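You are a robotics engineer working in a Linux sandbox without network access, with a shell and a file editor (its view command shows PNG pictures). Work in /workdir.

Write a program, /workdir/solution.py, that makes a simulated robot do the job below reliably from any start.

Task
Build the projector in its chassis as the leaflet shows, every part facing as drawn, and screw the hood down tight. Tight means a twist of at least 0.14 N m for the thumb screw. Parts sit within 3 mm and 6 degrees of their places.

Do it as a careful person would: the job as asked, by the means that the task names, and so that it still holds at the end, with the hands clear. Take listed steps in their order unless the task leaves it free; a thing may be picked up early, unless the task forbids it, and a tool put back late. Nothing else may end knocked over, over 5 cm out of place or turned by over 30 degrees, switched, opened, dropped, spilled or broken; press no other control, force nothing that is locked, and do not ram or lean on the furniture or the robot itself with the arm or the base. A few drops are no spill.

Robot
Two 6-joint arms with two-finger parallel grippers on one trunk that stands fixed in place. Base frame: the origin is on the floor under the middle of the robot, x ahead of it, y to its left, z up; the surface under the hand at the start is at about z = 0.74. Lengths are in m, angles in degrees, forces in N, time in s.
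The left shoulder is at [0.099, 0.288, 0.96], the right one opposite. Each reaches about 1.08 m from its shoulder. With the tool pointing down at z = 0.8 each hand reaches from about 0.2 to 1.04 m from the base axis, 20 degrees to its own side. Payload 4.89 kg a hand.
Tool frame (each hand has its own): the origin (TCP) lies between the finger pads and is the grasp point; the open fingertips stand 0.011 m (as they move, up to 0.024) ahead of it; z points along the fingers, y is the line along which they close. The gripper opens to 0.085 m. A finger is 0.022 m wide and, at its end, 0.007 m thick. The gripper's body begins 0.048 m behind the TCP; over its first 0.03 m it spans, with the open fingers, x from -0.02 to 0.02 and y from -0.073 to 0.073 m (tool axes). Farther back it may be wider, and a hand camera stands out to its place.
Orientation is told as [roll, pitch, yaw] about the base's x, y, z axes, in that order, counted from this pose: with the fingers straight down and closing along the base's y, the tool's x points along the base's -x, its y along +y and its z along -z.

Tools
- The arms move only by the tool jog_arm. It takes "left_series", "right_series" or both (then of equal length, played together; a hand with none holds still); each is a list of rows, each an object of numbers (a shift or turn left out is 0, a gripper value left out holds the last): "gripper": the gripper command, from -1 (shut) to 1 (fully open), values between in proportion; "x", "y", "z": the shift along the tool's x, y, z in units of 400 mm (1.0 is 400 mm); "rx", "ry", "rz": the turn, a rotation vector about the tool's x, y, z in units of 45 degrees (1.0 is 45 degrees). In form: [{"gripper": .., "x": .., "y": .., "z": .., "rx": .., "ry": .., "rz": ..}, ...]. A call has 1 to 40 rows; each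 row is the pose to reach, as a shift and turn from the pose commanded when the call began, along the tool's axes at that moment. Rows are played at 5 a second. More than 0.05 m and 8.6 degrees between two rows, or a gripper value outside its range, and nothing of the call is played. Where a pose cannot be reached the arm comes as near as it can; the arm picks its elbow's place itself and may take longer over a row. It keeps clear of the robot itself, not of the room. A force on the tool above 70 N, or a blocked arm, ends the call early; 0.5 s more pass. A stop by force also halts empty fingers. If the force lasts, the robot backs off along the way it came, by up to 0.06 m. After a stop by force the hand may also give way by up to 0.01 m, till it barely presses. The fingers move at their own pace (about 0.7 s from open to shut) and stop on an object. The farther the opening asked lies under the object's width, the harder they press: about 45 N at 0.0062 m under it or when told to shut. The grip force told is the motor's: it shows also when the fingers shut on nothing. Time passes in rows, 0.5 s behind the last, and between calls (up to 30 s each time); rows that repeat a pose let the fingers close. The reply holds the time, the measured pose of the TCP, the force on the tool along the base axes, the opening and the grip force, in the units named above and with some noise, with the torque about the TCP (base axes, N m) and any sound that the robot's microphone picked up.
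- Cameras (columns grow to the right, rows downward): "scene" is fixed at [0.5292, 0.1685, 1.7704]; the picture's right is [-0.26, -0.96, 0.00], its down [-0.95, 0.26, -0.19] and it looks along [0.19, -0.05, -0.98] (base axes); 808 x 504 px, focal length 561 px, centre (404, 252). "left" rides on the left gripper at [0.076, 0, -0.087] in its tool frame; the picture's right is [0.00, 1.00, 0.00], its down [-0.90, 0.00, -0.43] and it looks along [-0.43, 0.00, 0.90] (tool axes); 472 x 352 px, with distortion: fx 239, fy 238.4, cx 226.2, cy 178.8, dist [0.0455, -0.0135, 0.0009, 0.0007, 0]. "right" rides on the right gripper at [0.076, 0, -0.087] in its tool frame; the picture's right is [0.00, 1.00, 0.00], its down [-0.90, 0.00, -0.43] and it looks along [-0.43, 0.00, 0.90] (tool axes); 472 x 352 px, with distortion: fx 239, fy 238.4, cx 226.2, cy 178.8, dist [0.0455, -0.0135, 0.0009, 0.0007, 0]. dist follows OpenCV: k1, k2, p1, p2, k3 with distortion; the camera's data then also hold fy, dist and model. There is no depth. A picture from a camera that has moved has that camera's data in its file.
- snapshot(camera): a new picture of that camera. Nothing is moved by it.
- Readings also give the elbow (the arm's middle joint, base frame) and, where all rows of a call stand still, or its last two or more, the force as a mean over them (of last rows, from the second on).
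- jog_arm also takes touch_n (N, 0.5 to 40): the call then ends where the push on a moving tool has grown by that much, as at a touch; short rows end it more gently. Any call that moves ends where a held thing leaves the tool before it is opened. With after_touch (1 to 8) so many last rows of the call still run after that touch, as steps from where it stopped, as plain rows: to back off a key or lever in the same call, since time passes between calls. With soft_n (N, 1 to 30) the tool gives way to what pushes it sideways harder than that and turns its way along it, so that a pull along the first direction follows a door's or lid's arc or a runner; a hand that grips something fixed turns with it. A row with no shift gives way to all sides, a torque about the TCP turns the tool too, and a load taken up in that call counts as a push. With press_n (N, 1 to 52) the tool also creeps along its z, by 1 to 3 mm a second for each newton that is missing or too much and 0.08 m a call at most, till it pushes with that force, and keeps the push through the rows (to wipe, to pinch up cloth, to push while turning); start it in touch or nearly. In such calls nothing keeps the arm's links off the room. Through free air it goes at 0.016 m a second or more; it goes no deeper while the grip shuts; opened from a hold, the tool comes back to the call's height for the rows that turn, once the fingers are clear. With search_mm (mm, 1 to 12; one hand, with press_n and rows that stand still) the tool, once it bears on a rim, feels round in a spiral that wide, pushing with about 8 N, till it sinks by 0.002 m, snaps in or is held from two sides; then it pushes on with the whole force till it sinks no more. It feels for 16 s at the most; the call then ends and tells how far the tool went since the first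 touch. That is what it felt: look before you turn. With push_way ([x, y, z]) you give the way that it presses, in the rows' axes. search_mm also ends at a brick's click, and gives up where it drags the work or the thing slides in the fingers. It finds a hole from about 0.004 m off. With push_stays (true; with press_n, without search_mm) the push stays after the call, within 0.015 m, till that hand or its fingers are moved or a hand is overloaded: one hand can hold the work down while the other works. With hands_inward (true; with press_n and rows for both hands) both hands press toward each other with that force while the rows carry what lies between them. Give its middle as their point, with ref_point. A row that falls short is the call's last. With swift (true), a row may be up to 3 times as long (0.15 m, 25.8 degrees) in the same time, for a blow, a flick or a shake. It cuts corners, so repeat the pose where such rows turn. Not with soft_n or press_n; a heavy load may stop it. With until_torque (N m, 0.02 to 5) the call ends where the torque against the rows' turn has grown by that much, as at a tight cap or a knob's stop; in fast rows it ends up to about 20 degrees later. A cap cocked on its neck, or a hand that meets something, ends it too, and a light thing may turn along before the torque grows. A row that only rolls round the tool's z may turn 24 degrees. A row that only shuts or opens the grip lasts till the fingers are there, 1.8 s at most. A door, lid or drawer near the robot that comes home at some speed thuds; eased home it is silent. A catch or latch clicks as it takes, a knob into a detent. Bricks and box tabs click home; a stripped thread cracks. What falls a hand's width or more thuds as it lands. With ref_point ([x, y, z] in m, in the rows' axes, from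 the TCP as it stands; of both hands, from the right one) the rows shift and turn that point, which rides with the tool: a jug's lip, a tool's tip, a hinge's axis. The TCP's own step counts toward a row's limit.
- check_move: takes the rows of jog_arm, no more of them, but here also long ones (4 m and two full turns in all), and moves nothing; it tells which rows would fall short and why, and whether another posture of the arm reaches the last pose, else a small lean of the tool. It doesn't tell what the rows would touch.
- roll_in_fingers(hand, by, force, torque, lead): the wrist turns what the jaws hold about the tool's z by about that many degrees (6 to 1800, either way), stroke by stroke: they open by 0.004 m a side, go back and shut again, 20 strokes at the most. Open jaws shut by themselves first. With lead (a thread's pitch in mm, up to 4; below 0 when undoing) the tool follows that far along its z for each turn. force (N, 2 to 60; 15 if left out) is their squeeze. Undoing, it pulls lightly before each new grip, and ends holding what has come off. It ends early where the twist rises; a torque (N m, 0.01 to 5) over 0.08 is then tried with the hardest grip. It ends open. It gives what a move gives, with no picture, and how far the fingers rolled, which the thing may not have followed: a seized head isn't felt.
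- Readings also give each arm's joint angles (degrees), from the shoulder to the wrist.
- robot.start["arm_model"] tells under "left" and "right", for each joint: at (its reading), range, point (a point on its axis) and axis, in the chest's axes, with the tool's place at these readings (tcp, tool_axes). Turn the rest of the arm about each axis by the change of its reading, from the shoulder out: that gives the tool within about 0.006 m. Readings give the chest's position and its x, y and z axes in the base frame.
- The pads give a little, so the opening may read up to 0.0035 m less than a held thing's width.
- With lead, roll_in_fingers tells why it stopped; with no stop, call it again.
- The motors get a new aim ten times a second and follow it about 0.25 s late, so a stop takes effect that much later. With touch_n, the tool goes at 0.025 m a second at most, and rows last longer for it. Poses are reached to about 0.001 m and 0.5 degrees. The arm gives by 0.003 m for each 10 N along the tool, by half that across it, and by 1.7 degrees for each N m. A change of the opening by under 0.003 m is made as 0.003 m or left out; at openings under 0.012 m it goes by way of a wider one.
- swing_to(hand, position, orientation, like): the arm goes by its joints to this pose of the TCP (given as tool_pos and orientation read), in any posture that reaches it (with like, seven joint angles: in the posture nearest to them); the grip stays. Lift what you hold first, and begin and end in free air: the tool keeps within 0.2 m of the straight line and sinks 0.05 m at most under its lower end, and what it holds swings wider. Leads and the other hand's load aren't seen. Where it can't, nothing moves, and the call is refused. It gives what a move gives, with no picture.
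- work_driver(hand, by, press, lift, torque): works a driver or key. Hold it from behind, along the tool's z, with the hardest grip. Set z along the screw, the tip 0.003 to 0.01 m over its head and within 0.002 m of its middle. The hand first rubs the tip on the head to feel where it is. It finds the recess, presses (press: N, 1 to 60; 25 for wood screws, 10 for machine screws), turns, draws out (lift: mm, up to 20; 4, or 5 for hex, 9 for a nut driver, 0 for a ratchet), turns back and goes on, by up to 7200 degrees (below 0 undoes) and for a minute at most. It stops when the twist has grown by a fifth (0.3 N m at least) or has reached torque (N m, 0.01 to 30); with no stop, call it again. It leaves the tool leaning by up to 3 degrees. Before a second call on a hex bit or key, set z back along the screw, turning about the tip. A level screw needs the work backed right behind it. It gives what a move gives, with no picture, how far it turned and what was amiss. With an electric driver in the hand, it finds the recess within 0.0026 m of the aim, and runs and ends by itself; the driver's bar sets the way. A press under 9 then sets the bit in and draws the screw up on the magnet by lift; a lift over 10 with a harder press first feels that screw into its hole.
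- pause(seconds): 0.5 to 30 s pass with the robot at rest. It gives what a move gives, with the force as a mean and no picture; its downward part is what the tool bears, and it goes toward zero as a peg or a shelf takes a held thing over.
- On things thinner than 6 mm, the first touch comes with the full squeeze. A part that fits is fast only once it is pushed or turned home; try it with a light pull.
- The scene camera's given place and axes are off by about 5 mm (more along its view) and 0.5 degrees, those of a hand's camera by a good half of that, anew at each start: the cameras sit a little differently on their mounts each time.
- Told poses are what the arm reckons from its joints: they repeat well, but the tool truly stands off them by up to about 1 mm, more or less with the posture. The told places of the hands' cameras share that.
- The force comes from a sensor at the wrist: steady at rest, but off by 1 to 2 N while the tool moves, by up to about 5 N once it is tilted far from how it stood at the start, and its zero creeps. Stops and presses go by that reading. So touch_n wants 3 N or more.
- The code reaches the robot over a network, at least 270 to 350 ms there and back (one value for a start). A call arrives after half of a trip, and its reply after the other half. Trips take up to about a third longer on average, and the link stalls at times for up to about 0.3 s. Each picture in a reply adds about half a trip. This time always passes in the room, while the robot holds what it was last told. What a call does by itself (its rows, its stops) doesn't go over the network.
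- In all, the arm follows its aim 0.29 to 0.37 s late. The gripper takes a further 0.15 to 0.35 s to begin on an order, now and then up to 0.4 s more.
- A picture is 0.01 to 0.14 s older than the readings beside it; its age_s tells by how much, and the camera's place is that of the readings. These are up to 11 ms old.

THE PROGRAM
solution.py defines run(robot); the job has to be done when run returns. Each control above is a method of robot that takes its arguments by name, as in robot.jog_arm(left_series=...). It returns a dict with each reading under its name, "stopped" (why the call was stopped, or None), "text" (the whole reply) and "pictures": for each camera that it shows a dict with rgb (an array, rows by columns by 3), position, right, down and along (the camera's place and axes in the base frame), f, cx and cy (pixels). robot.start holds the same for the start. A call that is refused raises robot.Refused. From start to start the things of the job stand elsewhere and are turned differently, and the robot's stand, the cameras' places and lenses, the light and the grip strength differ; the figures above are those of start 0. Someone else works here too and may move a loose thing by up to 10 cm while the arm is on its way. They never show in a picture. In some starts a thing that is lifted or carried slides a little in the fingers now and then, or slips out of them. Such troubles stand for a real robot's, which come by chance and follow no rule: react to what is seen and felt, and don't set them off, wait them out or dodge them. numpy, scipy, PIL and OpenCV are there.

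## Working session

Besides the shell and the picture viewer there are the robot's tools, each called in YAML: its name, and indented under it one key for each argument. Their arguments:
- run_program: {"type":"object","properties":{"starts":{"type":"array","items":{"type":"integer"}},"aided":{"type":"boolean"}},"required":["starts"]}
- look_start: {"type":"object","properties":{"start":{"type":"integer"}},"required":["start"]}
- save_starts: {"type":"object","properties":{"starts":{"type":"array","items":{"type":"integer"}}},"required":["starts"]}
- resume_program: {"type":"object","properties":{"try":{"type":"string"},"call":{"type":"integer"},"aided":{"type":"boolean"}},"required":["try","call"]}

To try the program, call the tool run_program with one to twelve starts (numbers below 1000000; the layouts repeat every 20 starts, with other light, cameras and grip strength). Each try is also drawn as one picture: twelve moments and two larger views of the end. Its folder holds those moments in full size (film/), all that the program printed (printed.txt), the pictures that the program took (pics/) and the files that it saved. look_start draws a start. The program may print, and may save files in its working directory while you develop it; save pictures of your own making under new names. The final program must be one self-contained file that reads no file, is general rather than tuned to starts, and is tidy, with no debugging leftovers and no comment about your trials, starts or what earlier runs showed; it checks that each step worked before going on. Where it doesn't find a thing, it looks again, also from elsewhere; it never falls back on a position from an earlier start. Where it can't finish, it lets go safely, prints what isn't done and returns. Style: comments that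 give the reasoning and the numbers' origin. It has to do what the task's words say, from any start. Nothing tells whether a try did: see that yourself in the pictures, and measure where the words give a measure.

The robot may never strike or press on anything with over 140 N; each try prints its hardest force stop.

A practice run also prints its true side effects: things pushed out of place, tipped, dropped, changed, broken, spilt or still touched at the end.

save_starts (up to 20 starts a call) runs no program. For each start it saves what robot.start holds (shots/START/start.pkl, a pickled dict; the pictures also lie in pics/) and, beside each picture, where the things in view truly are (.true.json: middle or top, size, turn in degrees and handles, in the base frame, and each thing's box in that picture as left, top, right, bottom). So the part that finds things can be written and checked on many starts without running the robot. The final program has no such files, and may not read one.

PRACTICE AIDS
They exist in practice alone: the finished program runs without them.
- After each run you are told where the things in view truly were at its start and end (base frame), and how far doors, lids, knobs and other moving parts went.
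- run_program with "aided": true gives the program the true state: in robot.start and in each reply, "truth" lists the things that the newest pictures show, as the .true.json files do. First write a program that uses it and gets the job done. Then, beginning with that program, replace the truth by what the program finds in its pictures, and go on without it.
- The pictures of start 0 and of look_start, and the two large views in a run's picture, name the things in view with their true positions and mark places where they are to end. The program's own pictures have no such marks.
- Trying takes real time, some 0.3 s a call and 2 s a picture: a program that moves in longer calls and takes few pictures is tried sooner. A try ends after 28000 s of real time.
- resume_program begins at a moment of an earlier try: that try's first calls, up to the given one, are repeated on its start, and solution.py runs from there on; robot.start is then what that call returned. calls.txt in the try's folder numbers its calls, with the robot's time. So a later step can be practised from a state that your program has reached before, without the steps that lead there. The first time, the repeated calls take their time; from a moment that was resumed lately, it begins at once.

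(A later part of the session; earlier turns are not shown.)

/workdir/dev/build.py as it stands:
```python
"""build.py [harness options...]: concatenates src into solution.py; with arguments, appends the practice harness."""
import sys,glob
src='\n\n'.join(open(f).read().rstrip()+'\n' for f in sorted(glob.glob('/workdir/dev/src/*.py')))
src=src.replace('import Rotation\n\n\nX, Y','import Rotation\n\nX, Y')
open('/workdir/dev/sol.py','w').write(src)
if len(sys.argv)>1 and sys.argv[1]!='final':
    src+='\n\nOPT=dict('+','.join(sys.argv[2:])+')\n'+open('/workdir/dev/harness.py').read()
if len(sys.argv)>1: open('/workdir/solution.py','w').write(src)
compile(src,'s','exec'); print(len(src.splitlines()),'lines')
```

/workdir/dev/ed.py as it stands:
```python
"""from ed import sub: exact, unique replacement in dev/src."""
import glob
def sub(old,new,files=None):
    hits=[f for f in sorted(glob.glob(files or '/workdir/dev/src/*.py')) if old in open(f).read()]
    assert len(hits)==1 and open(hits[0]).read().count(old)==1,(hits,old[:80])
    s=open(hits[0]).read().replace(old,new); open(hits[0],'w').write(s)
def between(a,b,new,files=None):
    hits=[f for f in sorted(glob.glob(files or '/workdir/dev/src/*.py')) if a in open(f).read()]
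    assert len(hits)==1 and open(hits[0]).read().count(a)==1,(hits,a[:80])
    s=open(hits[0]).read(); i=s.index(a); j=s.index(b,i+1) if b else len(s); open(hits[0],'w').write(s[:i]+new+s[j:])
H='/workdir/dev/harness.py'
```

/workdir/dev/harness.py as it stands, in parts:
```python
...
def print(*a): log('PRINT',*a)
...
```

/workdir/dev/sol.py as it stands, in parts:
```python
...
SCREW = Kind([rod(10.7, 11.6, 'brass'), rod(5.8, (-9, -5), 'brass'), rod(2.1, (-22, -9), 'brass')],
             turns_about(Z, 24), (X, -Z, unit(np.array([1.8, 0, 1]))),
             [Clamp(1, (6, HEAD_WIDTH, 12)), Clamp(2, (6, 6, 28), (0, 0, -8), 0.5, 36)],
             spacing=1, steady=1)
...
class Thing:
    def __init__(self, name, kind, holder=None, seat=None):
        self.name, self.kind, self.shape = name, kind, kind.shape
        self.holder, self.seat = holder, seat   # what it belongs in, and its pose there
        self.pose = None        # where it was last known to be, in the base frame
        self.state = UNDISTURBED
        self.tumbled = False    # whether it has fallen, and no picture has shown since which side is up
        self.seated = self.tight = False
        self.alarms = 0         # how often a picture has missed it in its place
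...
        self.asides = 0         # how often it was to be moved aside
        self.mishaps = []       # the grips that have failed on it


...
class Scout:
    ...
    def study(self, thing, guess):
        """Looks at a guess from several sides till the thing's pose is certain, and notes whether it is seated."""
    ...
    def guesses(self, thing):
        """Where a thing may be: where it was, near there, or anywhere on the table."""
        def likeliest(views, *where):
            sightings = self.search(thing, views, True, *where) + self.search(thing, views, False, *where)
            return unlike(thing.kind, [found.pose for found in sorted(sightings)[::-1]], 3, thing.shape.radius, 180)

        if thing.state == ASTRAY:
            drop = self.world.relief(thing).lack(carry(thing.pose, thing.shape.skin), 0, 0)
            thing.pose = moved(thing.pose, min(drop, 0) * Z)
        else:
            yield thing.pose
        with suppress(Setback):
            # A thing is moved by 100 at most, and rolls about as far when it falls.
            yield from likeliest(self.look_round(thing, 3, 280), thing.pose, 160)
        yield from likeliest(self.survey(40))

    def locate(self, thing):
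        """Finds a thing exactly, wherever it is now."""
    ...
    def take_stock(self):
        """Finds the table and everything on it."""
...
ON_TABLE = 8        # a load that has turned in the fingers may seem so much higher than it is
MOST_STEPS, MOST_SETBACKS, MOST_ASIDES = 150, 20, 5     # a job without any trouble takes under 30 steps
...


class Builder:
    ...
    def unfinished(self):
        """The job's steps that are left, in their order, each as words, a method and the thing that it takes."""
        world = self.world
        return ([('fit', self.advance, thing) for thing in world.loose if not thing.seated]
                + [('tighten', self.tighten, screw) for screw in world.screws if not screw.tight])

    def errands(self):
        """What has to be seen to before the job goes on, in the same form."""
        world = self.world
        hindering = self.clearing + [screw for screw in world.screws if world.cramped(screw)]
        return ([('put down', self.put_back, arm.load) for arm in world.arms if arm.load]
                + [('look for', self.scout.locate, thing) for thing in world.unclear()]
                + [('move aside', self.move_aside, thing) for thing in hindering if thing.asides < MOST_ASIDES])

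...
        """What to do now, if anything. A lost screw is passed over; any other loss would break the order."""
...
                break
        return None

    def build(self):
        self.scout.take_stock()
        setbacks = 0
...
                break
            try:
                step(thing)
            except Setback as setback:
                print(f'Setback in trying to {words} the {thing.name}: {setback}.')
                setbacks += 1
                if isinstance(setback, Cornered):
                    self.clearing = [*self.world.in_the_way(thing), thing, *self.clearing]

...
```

```bash
cd /workdir/dev; export OMP_NUM_THREADS=1; python - <<'E'
from ed import *
sub("""        self.asides = 0         # how often it was to be moved aside
""","""        self.searches = 0       # how often in a row it has been sought in vain
        self.asides = 0         # how often it was to be moved aside
""")
sub("""                with suppress(Setback):
                    return self.study(thing, guess)
            raise""","""                with suppress(Setback):
                    self.study(thing, guess)
                    thing.searches = 0
                    return
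            thing.searches += 1
            raise""")
sub("""MOST_STEPS, MOST_SETBACKS, MOST_ASIDES = 150, 20, 5     # a job without any trouble takes under 30 steps
""","""MOST_STEPS, MOST_SETBACKS, MOST_ASIDES = 150, 20, 5     # a job without any trouble takes under 30 steps
MOST_SEARCHES = 4   # each covers the whole table from new places; what is still missing then is lost
""")
sub("""    def build(self):
        self.scout.take_stock()
        setbacks = 0
        for _ in range(MOST_STEPS):
            steps = self.errands() + self.unfinished()
            if not steps or setbacks == MOST_SETBACKS:
                break
            words, step, thing = steps[0]
""","""    def next_step(self):
        \"\"\"What to do now, if anything. A lost screw is passed over; any other loss would break the order.\"\"\"
        for words, step, thing in self.errands() + self.unfinished():
            if thing.searches < MOST_SEARCHES:
                return words, step, thing
            if thing.kind is not SCREW:
                break
        return None

    def build(self):
        self.scout.take_stock()
        setbacks = 0
        for words, step, thing in itertools.islice(iter(self.next_step, None), MOST_STEPS):
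            if setbacks == MOST_SETBACKS:
                break
""")
E
python build.py; python - <<'E'
# The order of steps, with a lost screw and with a lost part, on a stand-in for the robot.
import sys; sys.path.insert(0,'/workdir/dev')
from sol import *
class R: start={}
for lost in (None,'second thumb screw','first thumb screw','mirror'):
    b=Builder(R()); b.scout.take_stock=lambda:None; b.errands=lambda:[]; done=[]
    b.scout.guesses=lambda t:[] if t.name==lost else [0]; b.scout.study=lambda t,g:None
    def adv(t): b.scout.locate(t); t.seated=True
    def tig(t): t.tight=True
    b.advance,b.tighten=adv,tig
    import io,contextlib; o=io.StringIO()
    with contextlib.redirect_stdout(o): b.build()
    print(lost,o.getvalue().count('Setback'),[(w,t.name) for w,_,t in b.unfinished()][:3])
E
python build.py final; awk 'length>118' ../solution.py | wc -l; cp -r src out/src_028
```

```text
2003 lines
None 0 []
second thumb screw 4 [('fit', 'second thumb screw'), ('tighten', 'second thumb screw')]
first thumb screw 4 [('fit', 'first thumb screw'), ('tighten', 'first thumb screw')]
mirror 4 [('fit', 'mirror'), ('fit', 'lens unit'), ('fit', 'board')]
2003 lines
0
```

run_program:
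  starts: [3013,3134,3255,3376,3497,3518,3639,3740,3864,3983,4008,4131]

```text
start 3013: the program ran to its end; ended at 1398 s after 410 calls; force stops 0; side effects: none; picture: runs/028_start3013/film.png
truly, at the start (base frame, m): finned lamp block middle [0.537, 0.258, 0.761], turned 119.0 degrees; blue light funnel middle [0.565, 0.126, 0.761], turned -106.0 degrees; fresnel lens middle [0.69, 0.195, 0.767], turned -90.0 degrees; picture panel middle [0.69, 0.155, 0.767], turned -90.0 degrees; fresnel lens middle [0.69, 0.075, 0.767], turned -90.0 degrees; fold mirror middle [0.69, 0.115, 0.767], turned -90.0 degrees; lens unit middle [0.486, -0.04, 0.76], turned 69.0 degrees; cooling fan middle [0.785, 0.056, 0.76], turned -78.0 degrees; driver board middle [0.69, 0.035, 0.765], turned -90.0 degrees; projector hood middle [0.555, -0.421, 0.774], turned 132.0 degrees; thumb screw middle [0.453, -0.122, 0.751], turned -95.0 degrees; thumb screw middle [0.585, 0.015, 0.751], turned -34.0 degrees; projector leaflet middle [0.878, -0.24, 0.873], turned -74.0 degrees; projector chassis middle [0.63, -0.13, 0.772], turned -90.0 degrees; spares bin middle [0.965, -0.57, 0.777], turned -90.0 degrees
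truly, at the end (base frame, m): finned lamp block middle [0.658, -0.054, 0.771], turned -90.0 degrees; blue light funnel middle [0.658, -0.091, 0.771], turned -90.0 degrees; fresnel lens middle [0.658, -0.166, 0.772], turned 90.0 degrees; picture panel middle [0.658, -0.145, 0.772], turned 90.0 degrees; fresnel lens middle [0.658, -0.124, 0.772], turned -90.0 degrees; lens unit middle [0.579, -0.199, 0.77], turned -90.0 degrees; projector hood middle [0.63, -0.13, 0.784], turned -90.0 degrees; thumb screw middle [0.682, -0.215, 0.802], turned -166.0 degrees; thumb screw middle [0.578, -0.045, 0.802], turned -151.0 degrees
The projector is built and its hood is screwed down tight.

start 3134: the program ran to its end; ended at 1489 s after 447 calls; force stops 0; side effects: none; picture: runs/028_start3134/film.png
truly, at the start (base frame, m): finned lamp block middle [0.662, 0.073, 0.761], turned -168.0 degrees; blue light funnel middle [0.772, 0.235, 0.761], turned -139.0 degrees; fresnel lens middle [0.89, 0.245, 0.767], turned -90.0 degrees; picture panel middle [0.89, 0.205, 0.767], turned -90.0 degrees; fresnel lens middle [0.89, 0.125, 0.767], turned -90.0 degrees; fold mirror middle [0.89, 0.165, 0.767], turned -90.0 degrees; lens unit middle [0.69, -0.029, 0.76], turned -8.0 degrees; cooling fan middle [0.721, 0.031, 0.76], turned -73.0 degrees; driver board middle [0.89, 0.085, 0.765], turned -90.0 degrees; projector hood middle [0.853, -0.414, 0.774], turned 3.0 degrees; thumb screw middle [0.931, -0.108, 0.751], turned 102.0 degrees; thumb screw middle [0.609, -0.015, 0.751], turned -151.0 degrees; projector chassis middle [0.83, -0.08, 0.772], turned -90.0 degrees
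truly, at the end (base frame, m): lens unit middle [0.777, -0.147, 0.77], turned -90.0 degrees; projector hood middle [0.829, -0.08, 0.784], turned -90.0 degrees; thumb screw middle [0.882, -0.165, 0.802], turned 112.0 degrees; thumb screw middle [0.778, 0.005, 0.802], turned -163.0 degrees
The projector is built and its hood is screwed down tight.

start 3255: the program ran to its end; ended at 1354 s after 403 calls; force stops 0; side effects: none; picture: runs/028_start3255/film.png
truly, at the start (base frame, m): finned lamp block middle [0.554, 0.29, 0.761], turned 166.0 degrees; blue light funnel middle [0.531, 0.002, 0.761], turned -101.0 degrees; fresnel lens middle [0.74, 0.295, 0.767], turned -90.0 degrees; picture panel middle [0.74, 0.255, 0.767], turned -90.0 degrees; fresnel lens middle [0.74, 0.175, 0.767], turned -90.0 degrees; fold mirror middle [0.74, 0.215, 0.767], turned -90.0 degrees; lens unit middle [0.833, 0.323, 0.76], turned 134.0 degrees; cooling fan middle [0.642, -0.179, 0.76], turned -125.0 degrees; driver board middle [0.74, 0.135, 0.765], turned -90.0 degrees; projector hood middle [0.7, -0.318, 0.774], turned -94.0 degrees; thumb screw middle [0.476, -0.21, 0.751], turned 161.0 degrees; thumb screw middle [0.502, -0.266, 0.751], turned 93.0 degrees; projector chassis middle [0.68, -0.03, 0.772], turned -90.0 degrees
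truly, at the end (base frame, m): finned lamp block middle [0.708, 0.046, 0.771], turned -90.0 degrees; blue light funnel middle [0.708, 0.009, 0.771], turned -90.0 degrees; fresnel lens middle [0.708, -0.066, 0.772], turned 90.0 degrees; picture panel middle [0.708, -0.045, 0.772], turned -90.0 degrees; fresnel lens middle [0.708, -0.024, 0.772], turned 90.0 degrees; fold mirror middle [0.709, -0.098, 0.772], turned -45.0 degrees; lens unit middle [0.628, -0.098, 0.77], turned -90.0 degrees; cooling fan middle [0.646, 0.026, 0.77], turned -90.0 degrees; driver board middle [0.634, -0.032, 0.77], turned 0.0 degrees; projector hood middle [0.68, -0.03, 0.784], turned -90.0 degrees; thumb screw middle [0.732, -0.115, 0.802], turned -167.0 degrees; thumb screw middle [0.628, 0.055, 0.802], turned -149.0 degrees
The projector is built and its hood is screwed down tight.

start 3376: the program ran to its end; ended at 1391 s after 421 calls; force stops 0; side effects: none; picture: runs/028_start3376/film.png
truly, at the start (base frame, m): finned lamp block middle [0.518, 0.404, 0.761], turned -29.0 degrees; blue light funnel middle [0.641, 0.484, 0.761], turned 139.0 degrees; fresnel lens middle [0.69, 0.345, 0.767], turned -90.0 degrees; picture panel middle [0.69, 0.305, 0.767], turned -90.0 degrees; fresnel lens middle [0.69, 0.225, 0.767], turned -90.0 degrees; fold mirror middle [0.69, 0.265, 0.767], turned -90.0 degrees; lens unit middle [0.544, 0.285, 0.76], turned -155.0 degrees; cooling fan middle [0.579, 0.387, 0.76], turned 99.0 degrees; driver board middle [0.69, 0.185, 0.765], turned -90.0 degrees; projector hood middle [0.575, -0.295, 0.774], turned -37.0 degrees; thumb screw middle [0.473, 0.0, 0.751], turned 52.0 degrees; thumb screw middle [0.542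, -0.124, 0.751], turned -89.0 degrees; projector chassis middle [0.63, 0.02, 0.772], turned -90.0 degrees; projector leaflet middle [0.883, -0.046, 0.873], turned -103.0 degrees
truly, at the end (base frame, m): lens unit middle [0.579, -0.048, 0.77], turned -90.0 degrees; projector hood middle [0.631, 0.02, 0.784], turned -90.0 degrees; thumb screw middle [0.578, 0.105, 0.802], turned 136.0 degrees; thumb screw middle [0.682, -0.065, 0.802], turned -173.0 degrees
The projector is built and its hood is screwed down tight.

start 3497: the program ran to its end; ended at 1420 s after 426 calls; force stops 0; side effects: none; picture: runs/028_start3497/film.png
truly, at the start (base frame, m): finned lamp block middle [0.661, 0.147, 0.761], turned -28.0 degrees; blue light funnel middle [0.722, 0.303, 0.761], turned 113.0 degrees; fresnel lens middle [0.84, 0.395, 0.767], turned -90.0 degrees; picture panel middle [0.84, 0.355, 0.767], turned -90.0 degrees; fresnel lens middle [0.84, 0.275, 0.767], turned -90.0 degrees; fold mirror middle [0.84, 0.315, 0.767], turned -90.0 degrees; lens unit middle [0.747, 0.461, 0.76], turned -36.0 degrees; cooling fan middle [0.591, 0.094, 0.76], turned -17.0 degrees; driver board middle [0.84, 0.235, 0.765], turned -90.0 degrees; projector hood middle [0.78, -0.231, 0.774], turned 100.0 degrees; thumb screw middle [0.91, 0.01, 0.751], turned -45.0 degrees; thumb screw middle [0.586, -0.096, 0.751], turned -79.0 degrees; projector chassis middle [0.78, 0.07, 0.772], turned -90.0 degrees
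truly, at the end (base frame, m): projector hood middle [0.78, 0.07, 0.784], turned -90.0 degrees; thumb screw middle [0.832, -0.015, 0.802], turned 147.0 degrees; thumb screw middle [0.728, 0.155, 0.802], turned -148.0 degrees
The projector is built and its hood is screwed down tight.

start 3518: the program ran to its end; ended at 1325 s after 406 calls; force stops 0; side effects: none; picture: runs/028_start3518/film.png
truly, at the start (base frame, m): finned lamp block middle [0.612, 0.479, 0.761], turned 39.0 degrees; blue light funnel middle [0.529, 0.339, 0.761], turned -163.0 degrees; fresnel lens middle [0.69, 0.395, 0.767], turned -90.0 degrees; picture panel middle [0.69, 0.355, 0.767], turned -90.0 degrees; fresnel lens middle [0.69, 0.275, 0.767], turned -90.0 degrees; fold mirror middle [0.69, 0.315, 0.767], turned -90.0 degrees; lens unit middle [0.44, 0.198, 0.76], turned -99.0 degrees; cooling fan middle [0.723, 0.117, 0.76], turned -8.0 degrees; driver board middle [0.69, 0.235, 0.765], turned -90.0 degrees; projector hood middle [0.656, -0.21, 0.774], turned 79.0 degrees; thumb screw middle [0.47, 0.123, 0.751], turned -138.0 degrees; thumb screw middle [0.449, 0.014, 0.751], turned -80.0 degrees; projector chassis middle [0.63, 0.07, 0.772], turned -90.0 degrees; projector leaflet middle [0.904, 0.05, 0.873], turned -99.0 degrees
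truly, at the end (base frame, m): lens unit middle [0.578, 0.002, 0.77], turned -90.0 degrees; projector hood middle [0.63, 0.07, 0.784], turned -90.0 degrees; thumb screw middle [0.682, -0.015, 0.802], turned -178.0 degrees; thumb screw middle [0.578, 0.155, 0.802], turned 135.0 degrees
The projector is built and its hood is screwed down tight.

start 3639: the program ran to its end; ended at 1494 s after 456 calls; force stops 0; side effects: none; picture: runs/028_start3639/film.png
truly, at the start (base frame, m): finned lamp block middle [0.601, 0.181, 0.761], turned 70.0 degrees; blue light funnel middle [0.972, 0.254, 0.761], turned 35.0 degrees; fresnel lens middle [0.84, 0.295, 0.767], turned -90.0 degrees; picture panel middle [0.84, 0.255, 0.767], turned -90.0 degrees; fresnel lens middle [0.84, 0.175, 0.767], turned -90.0 degrees; fold mirror middle [0.84, 0.215, 0.767], turned -90.0 degrees; lens unit middle [0.776, 0.38, 0.76], turned -124.0 degrees; cooling fan middle [0.808, -0.213, 0.76], turned -146.0 degrees; driver board middle [0.84, 0.135, 0.765], turned -90.0 degrees; projector hood middle [0.655, -0.375, 0.774], turned -67.0 degrees; thumb screw middle [0.896, -0.281, 0.751], turned -146.0 degrees; thumb screw middle [0.64, 0.091, 0.751], turned -96.0 degrees; projector chassis middle [0.78, -0.03, 0.772], turned -90.0 degrees
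truly, at the end (base frame, m): lens unit middle [0.729, -0.098, 0.77], turned -90.0 degrees; projector hood middle [0.78, -0.029, 0.784], turned -90.0 degrees; thumb screw middle [0.728, 0.055, 0.802], turned -158.0 degrees; thumb screw middle [0.832, -0.115, 0.802], turned 139.0 degrees
The projector is built and its hood is screwed down tight.

start 3740: the program ran to its end; ended at 1464 s after 439 calls; force stops 0; side effects: none; picture: runs/028_start3740/film.png
truly, at the start (base frame, m): finned lamp block middle [0.961, 0.376, 0.761], turned -176.0 degrees; blue light funnel middle [0.695, 0.247, 0.761], turned -15.0 degrees; fresnel lens middle [0.89, 0.395, 0.767], turned -90.0 degrees; picture panel middle [0.89, 0.355, 0.767], turned -90.0 degrees; fresnel lens middle [0.89, 0.275, 0.767], turned -90.0 degrees; fold mirror middle [0.89, 0.315, 0.767], turned -90.0 degrees; lens unit middle [0.653, 0.133, 0.76], turned -25.0 degrees; cooling fan middle [0.742, -0.078, 0.76], turned 175.0 degrees; driver board middle [0.89, 0.235, 0.765], turned -90.0 degrees; projector hood middle [0.753, -0.225, 0.774], turned -17.0 degrees; thumb screw middle [0.622, 0.029, 0.751], turned -15.0 degrees; thumb screw middle [0.821, -0.084, 0.751], turned 81.0 degrees
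truly, at the end (base frame, m): lens unit middle [0.779, 0.002, 0.77], turned -90.0 degrees; projector hood middle [0.831, 0.07, 0.784], turned -90.0 degrees; thumb screw middle [0.778, 0.155, 0.802], turned 131.0 degrees; thumb screw middle [0.882, -0.015, 0.802], turned -161.0 degrees
Setback in trying to fit the first fresnel lens: the first fresnel lens has slipped out of the fingers.
The projector is built and its hood is screwed down tight.

start 3864: the program ran to its end; ended at 1367 s after 406 calls; force stops 0; side effects: none; picture: runs/028_start3864/film.png
truly, at the start (base frame, m): finned lamp block middle [0.503, 0.207, 0.761], turned 71.0 degrees; blue light funnel middle [0.639, 0.321, 0.761], turned -75.0 degrees; fresnel lens middle [0.74, 0.395, 0.767], turned -90.0 degrees; picture panel middle [0.74, 0.355, 0.767], turned -90.0 degrees; fresnel lens middle [0.74, 0.275, 0.767], turned -90.0 degrees; fold mirror middle [0.74, 0.315, 0.767], turned -90.0 degrees; lens unit middle [0.562, 0.317, 0.76], turned 103.0 degrees; cooling fan middle [0.746, -0.076, 0.76], turned 61.0 degrees; driver board middle [0.74, 0.235, 0.765], turned -90.0 degrees; projector hood middle [0.662, -0.268, 0.774], turned -177.0 degrees; thumb screw middle [0.494, -0.124, 0.751], turned 6.0 degrees; thumb screw middle [0.496, 0.111, 0.751], turned 167.0 degrees; projector chassis middle [0.68, 0.07, 0.772], turned -90.0 degrees; projector leaflet middle [0.939, -0.017, 0.873], turned -108.0 degrees
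truly, at the end (base frame, m): lens unit middle [0.629, 0.002, 0.77], turned -90.0 degrees; projector hood middle [0.68, 0.07, 0.784], turned -90.0 degrees; thumb screw middle [0.628, 0.155, 0.802], turned -153.0 degrees; thumb screw middle [0.732, -0.015, 0.802], turned -167.0 degrees
The projector is built and its hood is screwed down tight.

start 3983: the program ran to its end; ended at 1414 s after 427 calls; force stops 0; side effects: none; picture: runs/028_start3983/film.png
truly, at the start (base frame, m): finned lamp block middle [0.579, 0.3, 0.761], turned -98.0 degrees; blue light funnel middle [0.673, 0.496, 0.761], turned 88.0 degrees; fresnel lens middle [0.74, 0.395, 0.767], turned -90.0 degrees; picture panel middle [0.74, 0.355, 0.767], turned -90.0 degrees; fresnel lens middle [0.74, 0.275, 0.767], turned -90.0 degrees; fold mirror middle [0.74, 0.315, 0.767], turned -90.0 degrees; lens unit middle [0.831, 0.381, 0.76], turned 26.0 degrees; cooling fan middle [0.618, 0.391, 0.76], turned 42.0 degrees; driver board middle [0.74, 0.235, 0.765], turned -90.0 degrees; projector hood middle [0.569, -0.166, 0.774], turned 171.0 degrees; thumb screw middle [0.552, 0.118, 0.751], turned 112.0 degrees; thumb screw middle [0.459, 0.008, 0.751], turned 58.0 degrees; projector chassis middle [0.68, 0.07, 0.772], turned -90.0 degrees; projector leaflet middle [0.95, 0.016, 0.873], turned -96.0 degrees
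truly, at the end (base frame, m): lens unit middle [0.629, 0.002, 0.77], turned -90.0 degrees; projector hood middle [0.68, 0.07, 0.784], turned -90.0 degrees; thumb screw middle [0.732, -0.015, 0.802], turned 128.0 degrees; thumb screw middle [0.628, 0.155, 0.802], turned 127.0 degrees
The projector is built and its hood is screwed down tight.

start 4008: the program ran to its end; ended at 1499 s after 454 calls; force stops 0; side effects: none; picture: runs/028_start4008/film.png
truly, at the start (base frame, m): finned lamp block middle [0.69, 0.049, 0.761], turned -45.0 degrees; blue light funnel middle [0.657, -0.066, 0.761], turned 175.0 degrees; fresnel lens middle [0.84, 0.195, 0.767], turned -90.0 degrees; picture panel middle [0.84, 0.155, 0.767], turned -90.0 degrees; fresnel lens middle [0.84, 0.075, 0.767], turned -90.0 degrees; fold mirror middle [0.84, 0.115, 0.767], turned -90.0 degrees; lens unit middle [0.745, 0.185, 0.76], turned -149.0 degrees; cooling fan middle [0.775, 0.052, 0.76], turned 98.0 degrees; driver board middle [0.84, 0.035, 0.765], turned -90.0 degrees; projector hood middle [0.789, -0.498, 0.774], turned 164.0 degrees; thumb screw middle [0.601, -0.352, 0.751], turned -101.0 degrees; thumb screw middle [0.906, -0.18, 0.751], turned 110.0 degrees; projector chassis middle [0.78, -0.13, 0.772], turned -90.0 degrees; projector leaflet middle [1.045, -0.139, 0.873], turned -92.0 degrees
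truly, at the end (base frame, m): fresnel lens middle [0.808, -0.166, 0.772], turned -90.0 degrees; picture panel middle [0.808, -0.145, 0.772], turned -90.0 degrees; fresnel lens middle [0.808, -0.124, 0.772], turned -90.0 degrees; fold mirror middle [0.809, -0.198, 0.772], turned -45.0 degrees; lens unit middle [0.728, -0.198, 0.77], turned -90.0 degrees; projector hood middle [0.78, -0.13, 0.784], turned -90.0 degrees; thumb screw middle [0.728, -0.045, 0.802], turned -166.0 degrees; thumb screw middle [0.832, -0.215, 0.802], turned -166.0 degrees
Setback in trying to fit the lens unit: the fingers have not closed on the lens unit as they should.
The projector is built and its hood is screwed down tight.

start 4131: the program ran to its end; ended at 1476 s after 443 calls; force stops 0; side effects: none; picture: runs/028_start4131/film.png
truly, at the start (base frame, m): finned lamp block middle [0.751, 0.059, 0.761], turned -98.0 degrees; blue light funnel middle [0.725, 0.131, 0.761], turned 38.0 degrees; fresnel lens middle [0.89, 0.195, 0.767], turned -90.0 degrees; picture panel middle [0.89, 0.155, 0.767], turned -90.0 degrees; fresnel lens middle [0.89, 0.075, 0.767], turned -90.0 degrees; fold mirror middle [0.89, 0.115, 0.767], turned -90.0 degrees; lens unit middle [0.72, 0.258, 0.76], turned -126.0 degrees; cooling fan middle [0.721, -0.308, 0.76], turned 109.0 degrees; driver board middle [0.89, 0.035, 0.765], turned -90.0 degrees; projector hood middle [0.693, -0.466, 0.774], turned 72.0 degrees; thumb screw middle [0.663, -0.074, 0.751], turned 172.0 degrees; thumb screw middle [0.933, -0.207, 0.751], turned -111.0 degrees; projector chassis middle [0.83, -0.13, 0.772], turned -90.0 degrees
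truly, at the end (base frame, m): finned lamp block middle [0.858, -0.054, 0.771], turned -90.0 degrees; blue light funnel middle [0.858, -0.091, 0.771], turned -90.0 degrees; fresnel lens middle [0.858, -0.124, 0.772], turned -90.0 degrees; picture panel middle [0.858, -0.145, 0.772], turned -89.0 degrees; fresnel lens middle [0.858, -0.166, 0.772], turned -90.0 degrees; fold mirror middle [0.858, -0.198, 0.772], turned -45.0 degrees; lens unit middle [0.779, -0.199, 0.77], turned -90.0 degrees; cooling fan middle [0.796, -0.075, 0.77], turned -90.0 degrees; driver board middle [0.784, -0.133, 0.77], turned 0.0 degrees; projector hood middle [0.83, -0.13, 0.784], turned -90.0 degrees; thumb screw middle [0.882, -0.215, 0.802], turned -155.0 degrees; thumb screw middle [0.778, -0.045, 0.802], turned -144.0 degrees
The projector is built and its hood is screwed down tight.
```

```bash
cd /workdir && ls runs | grep '^028' && ls runs/028_start3740 && wc -l solution.py && python -c "import ast;ast.parse(open('solution.py').read());print('parses')" && grep -nE "open\(|pickle|truth|imwrite|\.save\(|np\.load" solution.py | head
```

```text
028_start3013
028_start3134
028_start3255
028_start3376
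028_start3497
028_start3518
028_start3639
028_start3740
028_start3864
028_start3983
028_start4008
028_start4131
calls.txt
film
film.png
pics
printed.txt
solution.py
2003 solution.py
parses
```

View /workdir/runs/028_start3740/film.png

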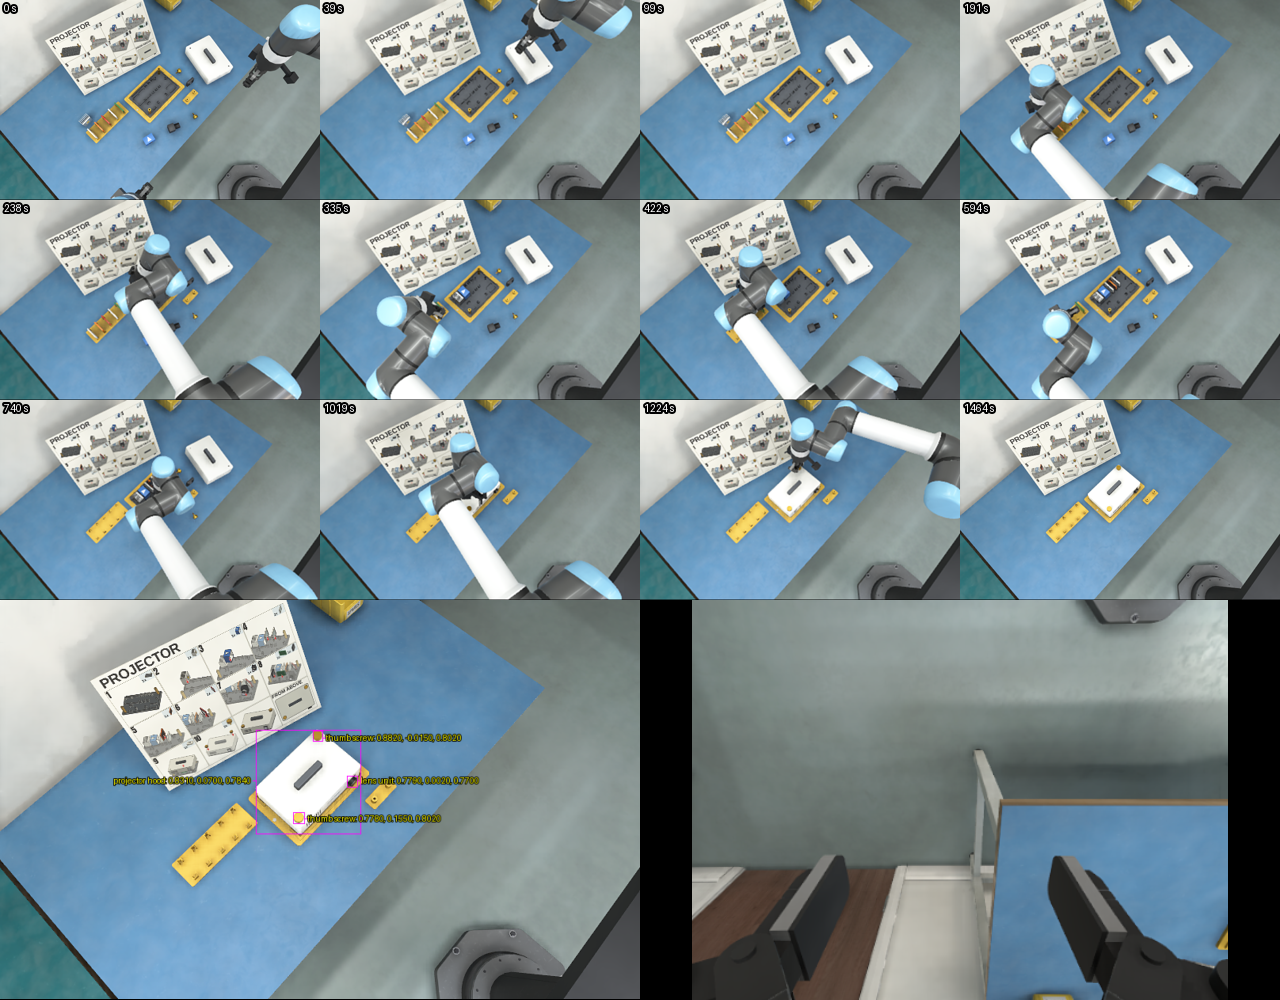

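```bash
cd /workdir && for d in runs/028_start*; do cmp -s solution.py $d/solution.py && s=same || s=DIFFERENT; echo "== $d ($s)"; tail -n 4 $d/printed.txt; done
```

```text
== runs/028_start3013 (same)
The projector is built and its hood is screwed down tight.
== runs/028_start3134 (same)
The projector is built and its hood is screwed down tight.
== runs/028_start3255 (same)
The projector is built and its hood is screwed down tight.
== runs/028_start3376 (same)
The projector is built and its hood is screwed down tight.
== runs/028_start3497 (same)
The projector is built and its hood is screwed down tight.
== runs/028_start3518 (same)
The projector is built and its hood is screwed down tight.
== runs/028_start3639 (same)
The projector is built and its hood is screwed down tight.
== runs/028_start3740 (same)
Setback in trying to fit the first fresnel lens: the first fresnel lens has slipped out of the fingers.
The projector is built and its hood is screwed down tight.
== runs/028_start3864 (same)
The projector is built and its hood is screwed down tight.
== runs/028_start3983 (same)
The projector is built and its hood is screwed down tight.
== runs/028_start4008 (same)
Setback in trying to fit the lens unit: the fingers have not closed on the lens unit as they should.
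The projector is built and its hood is screwed down tight.
== runs/028_start4131 (same)
The projector is built and its hood is screwed down tight.
```

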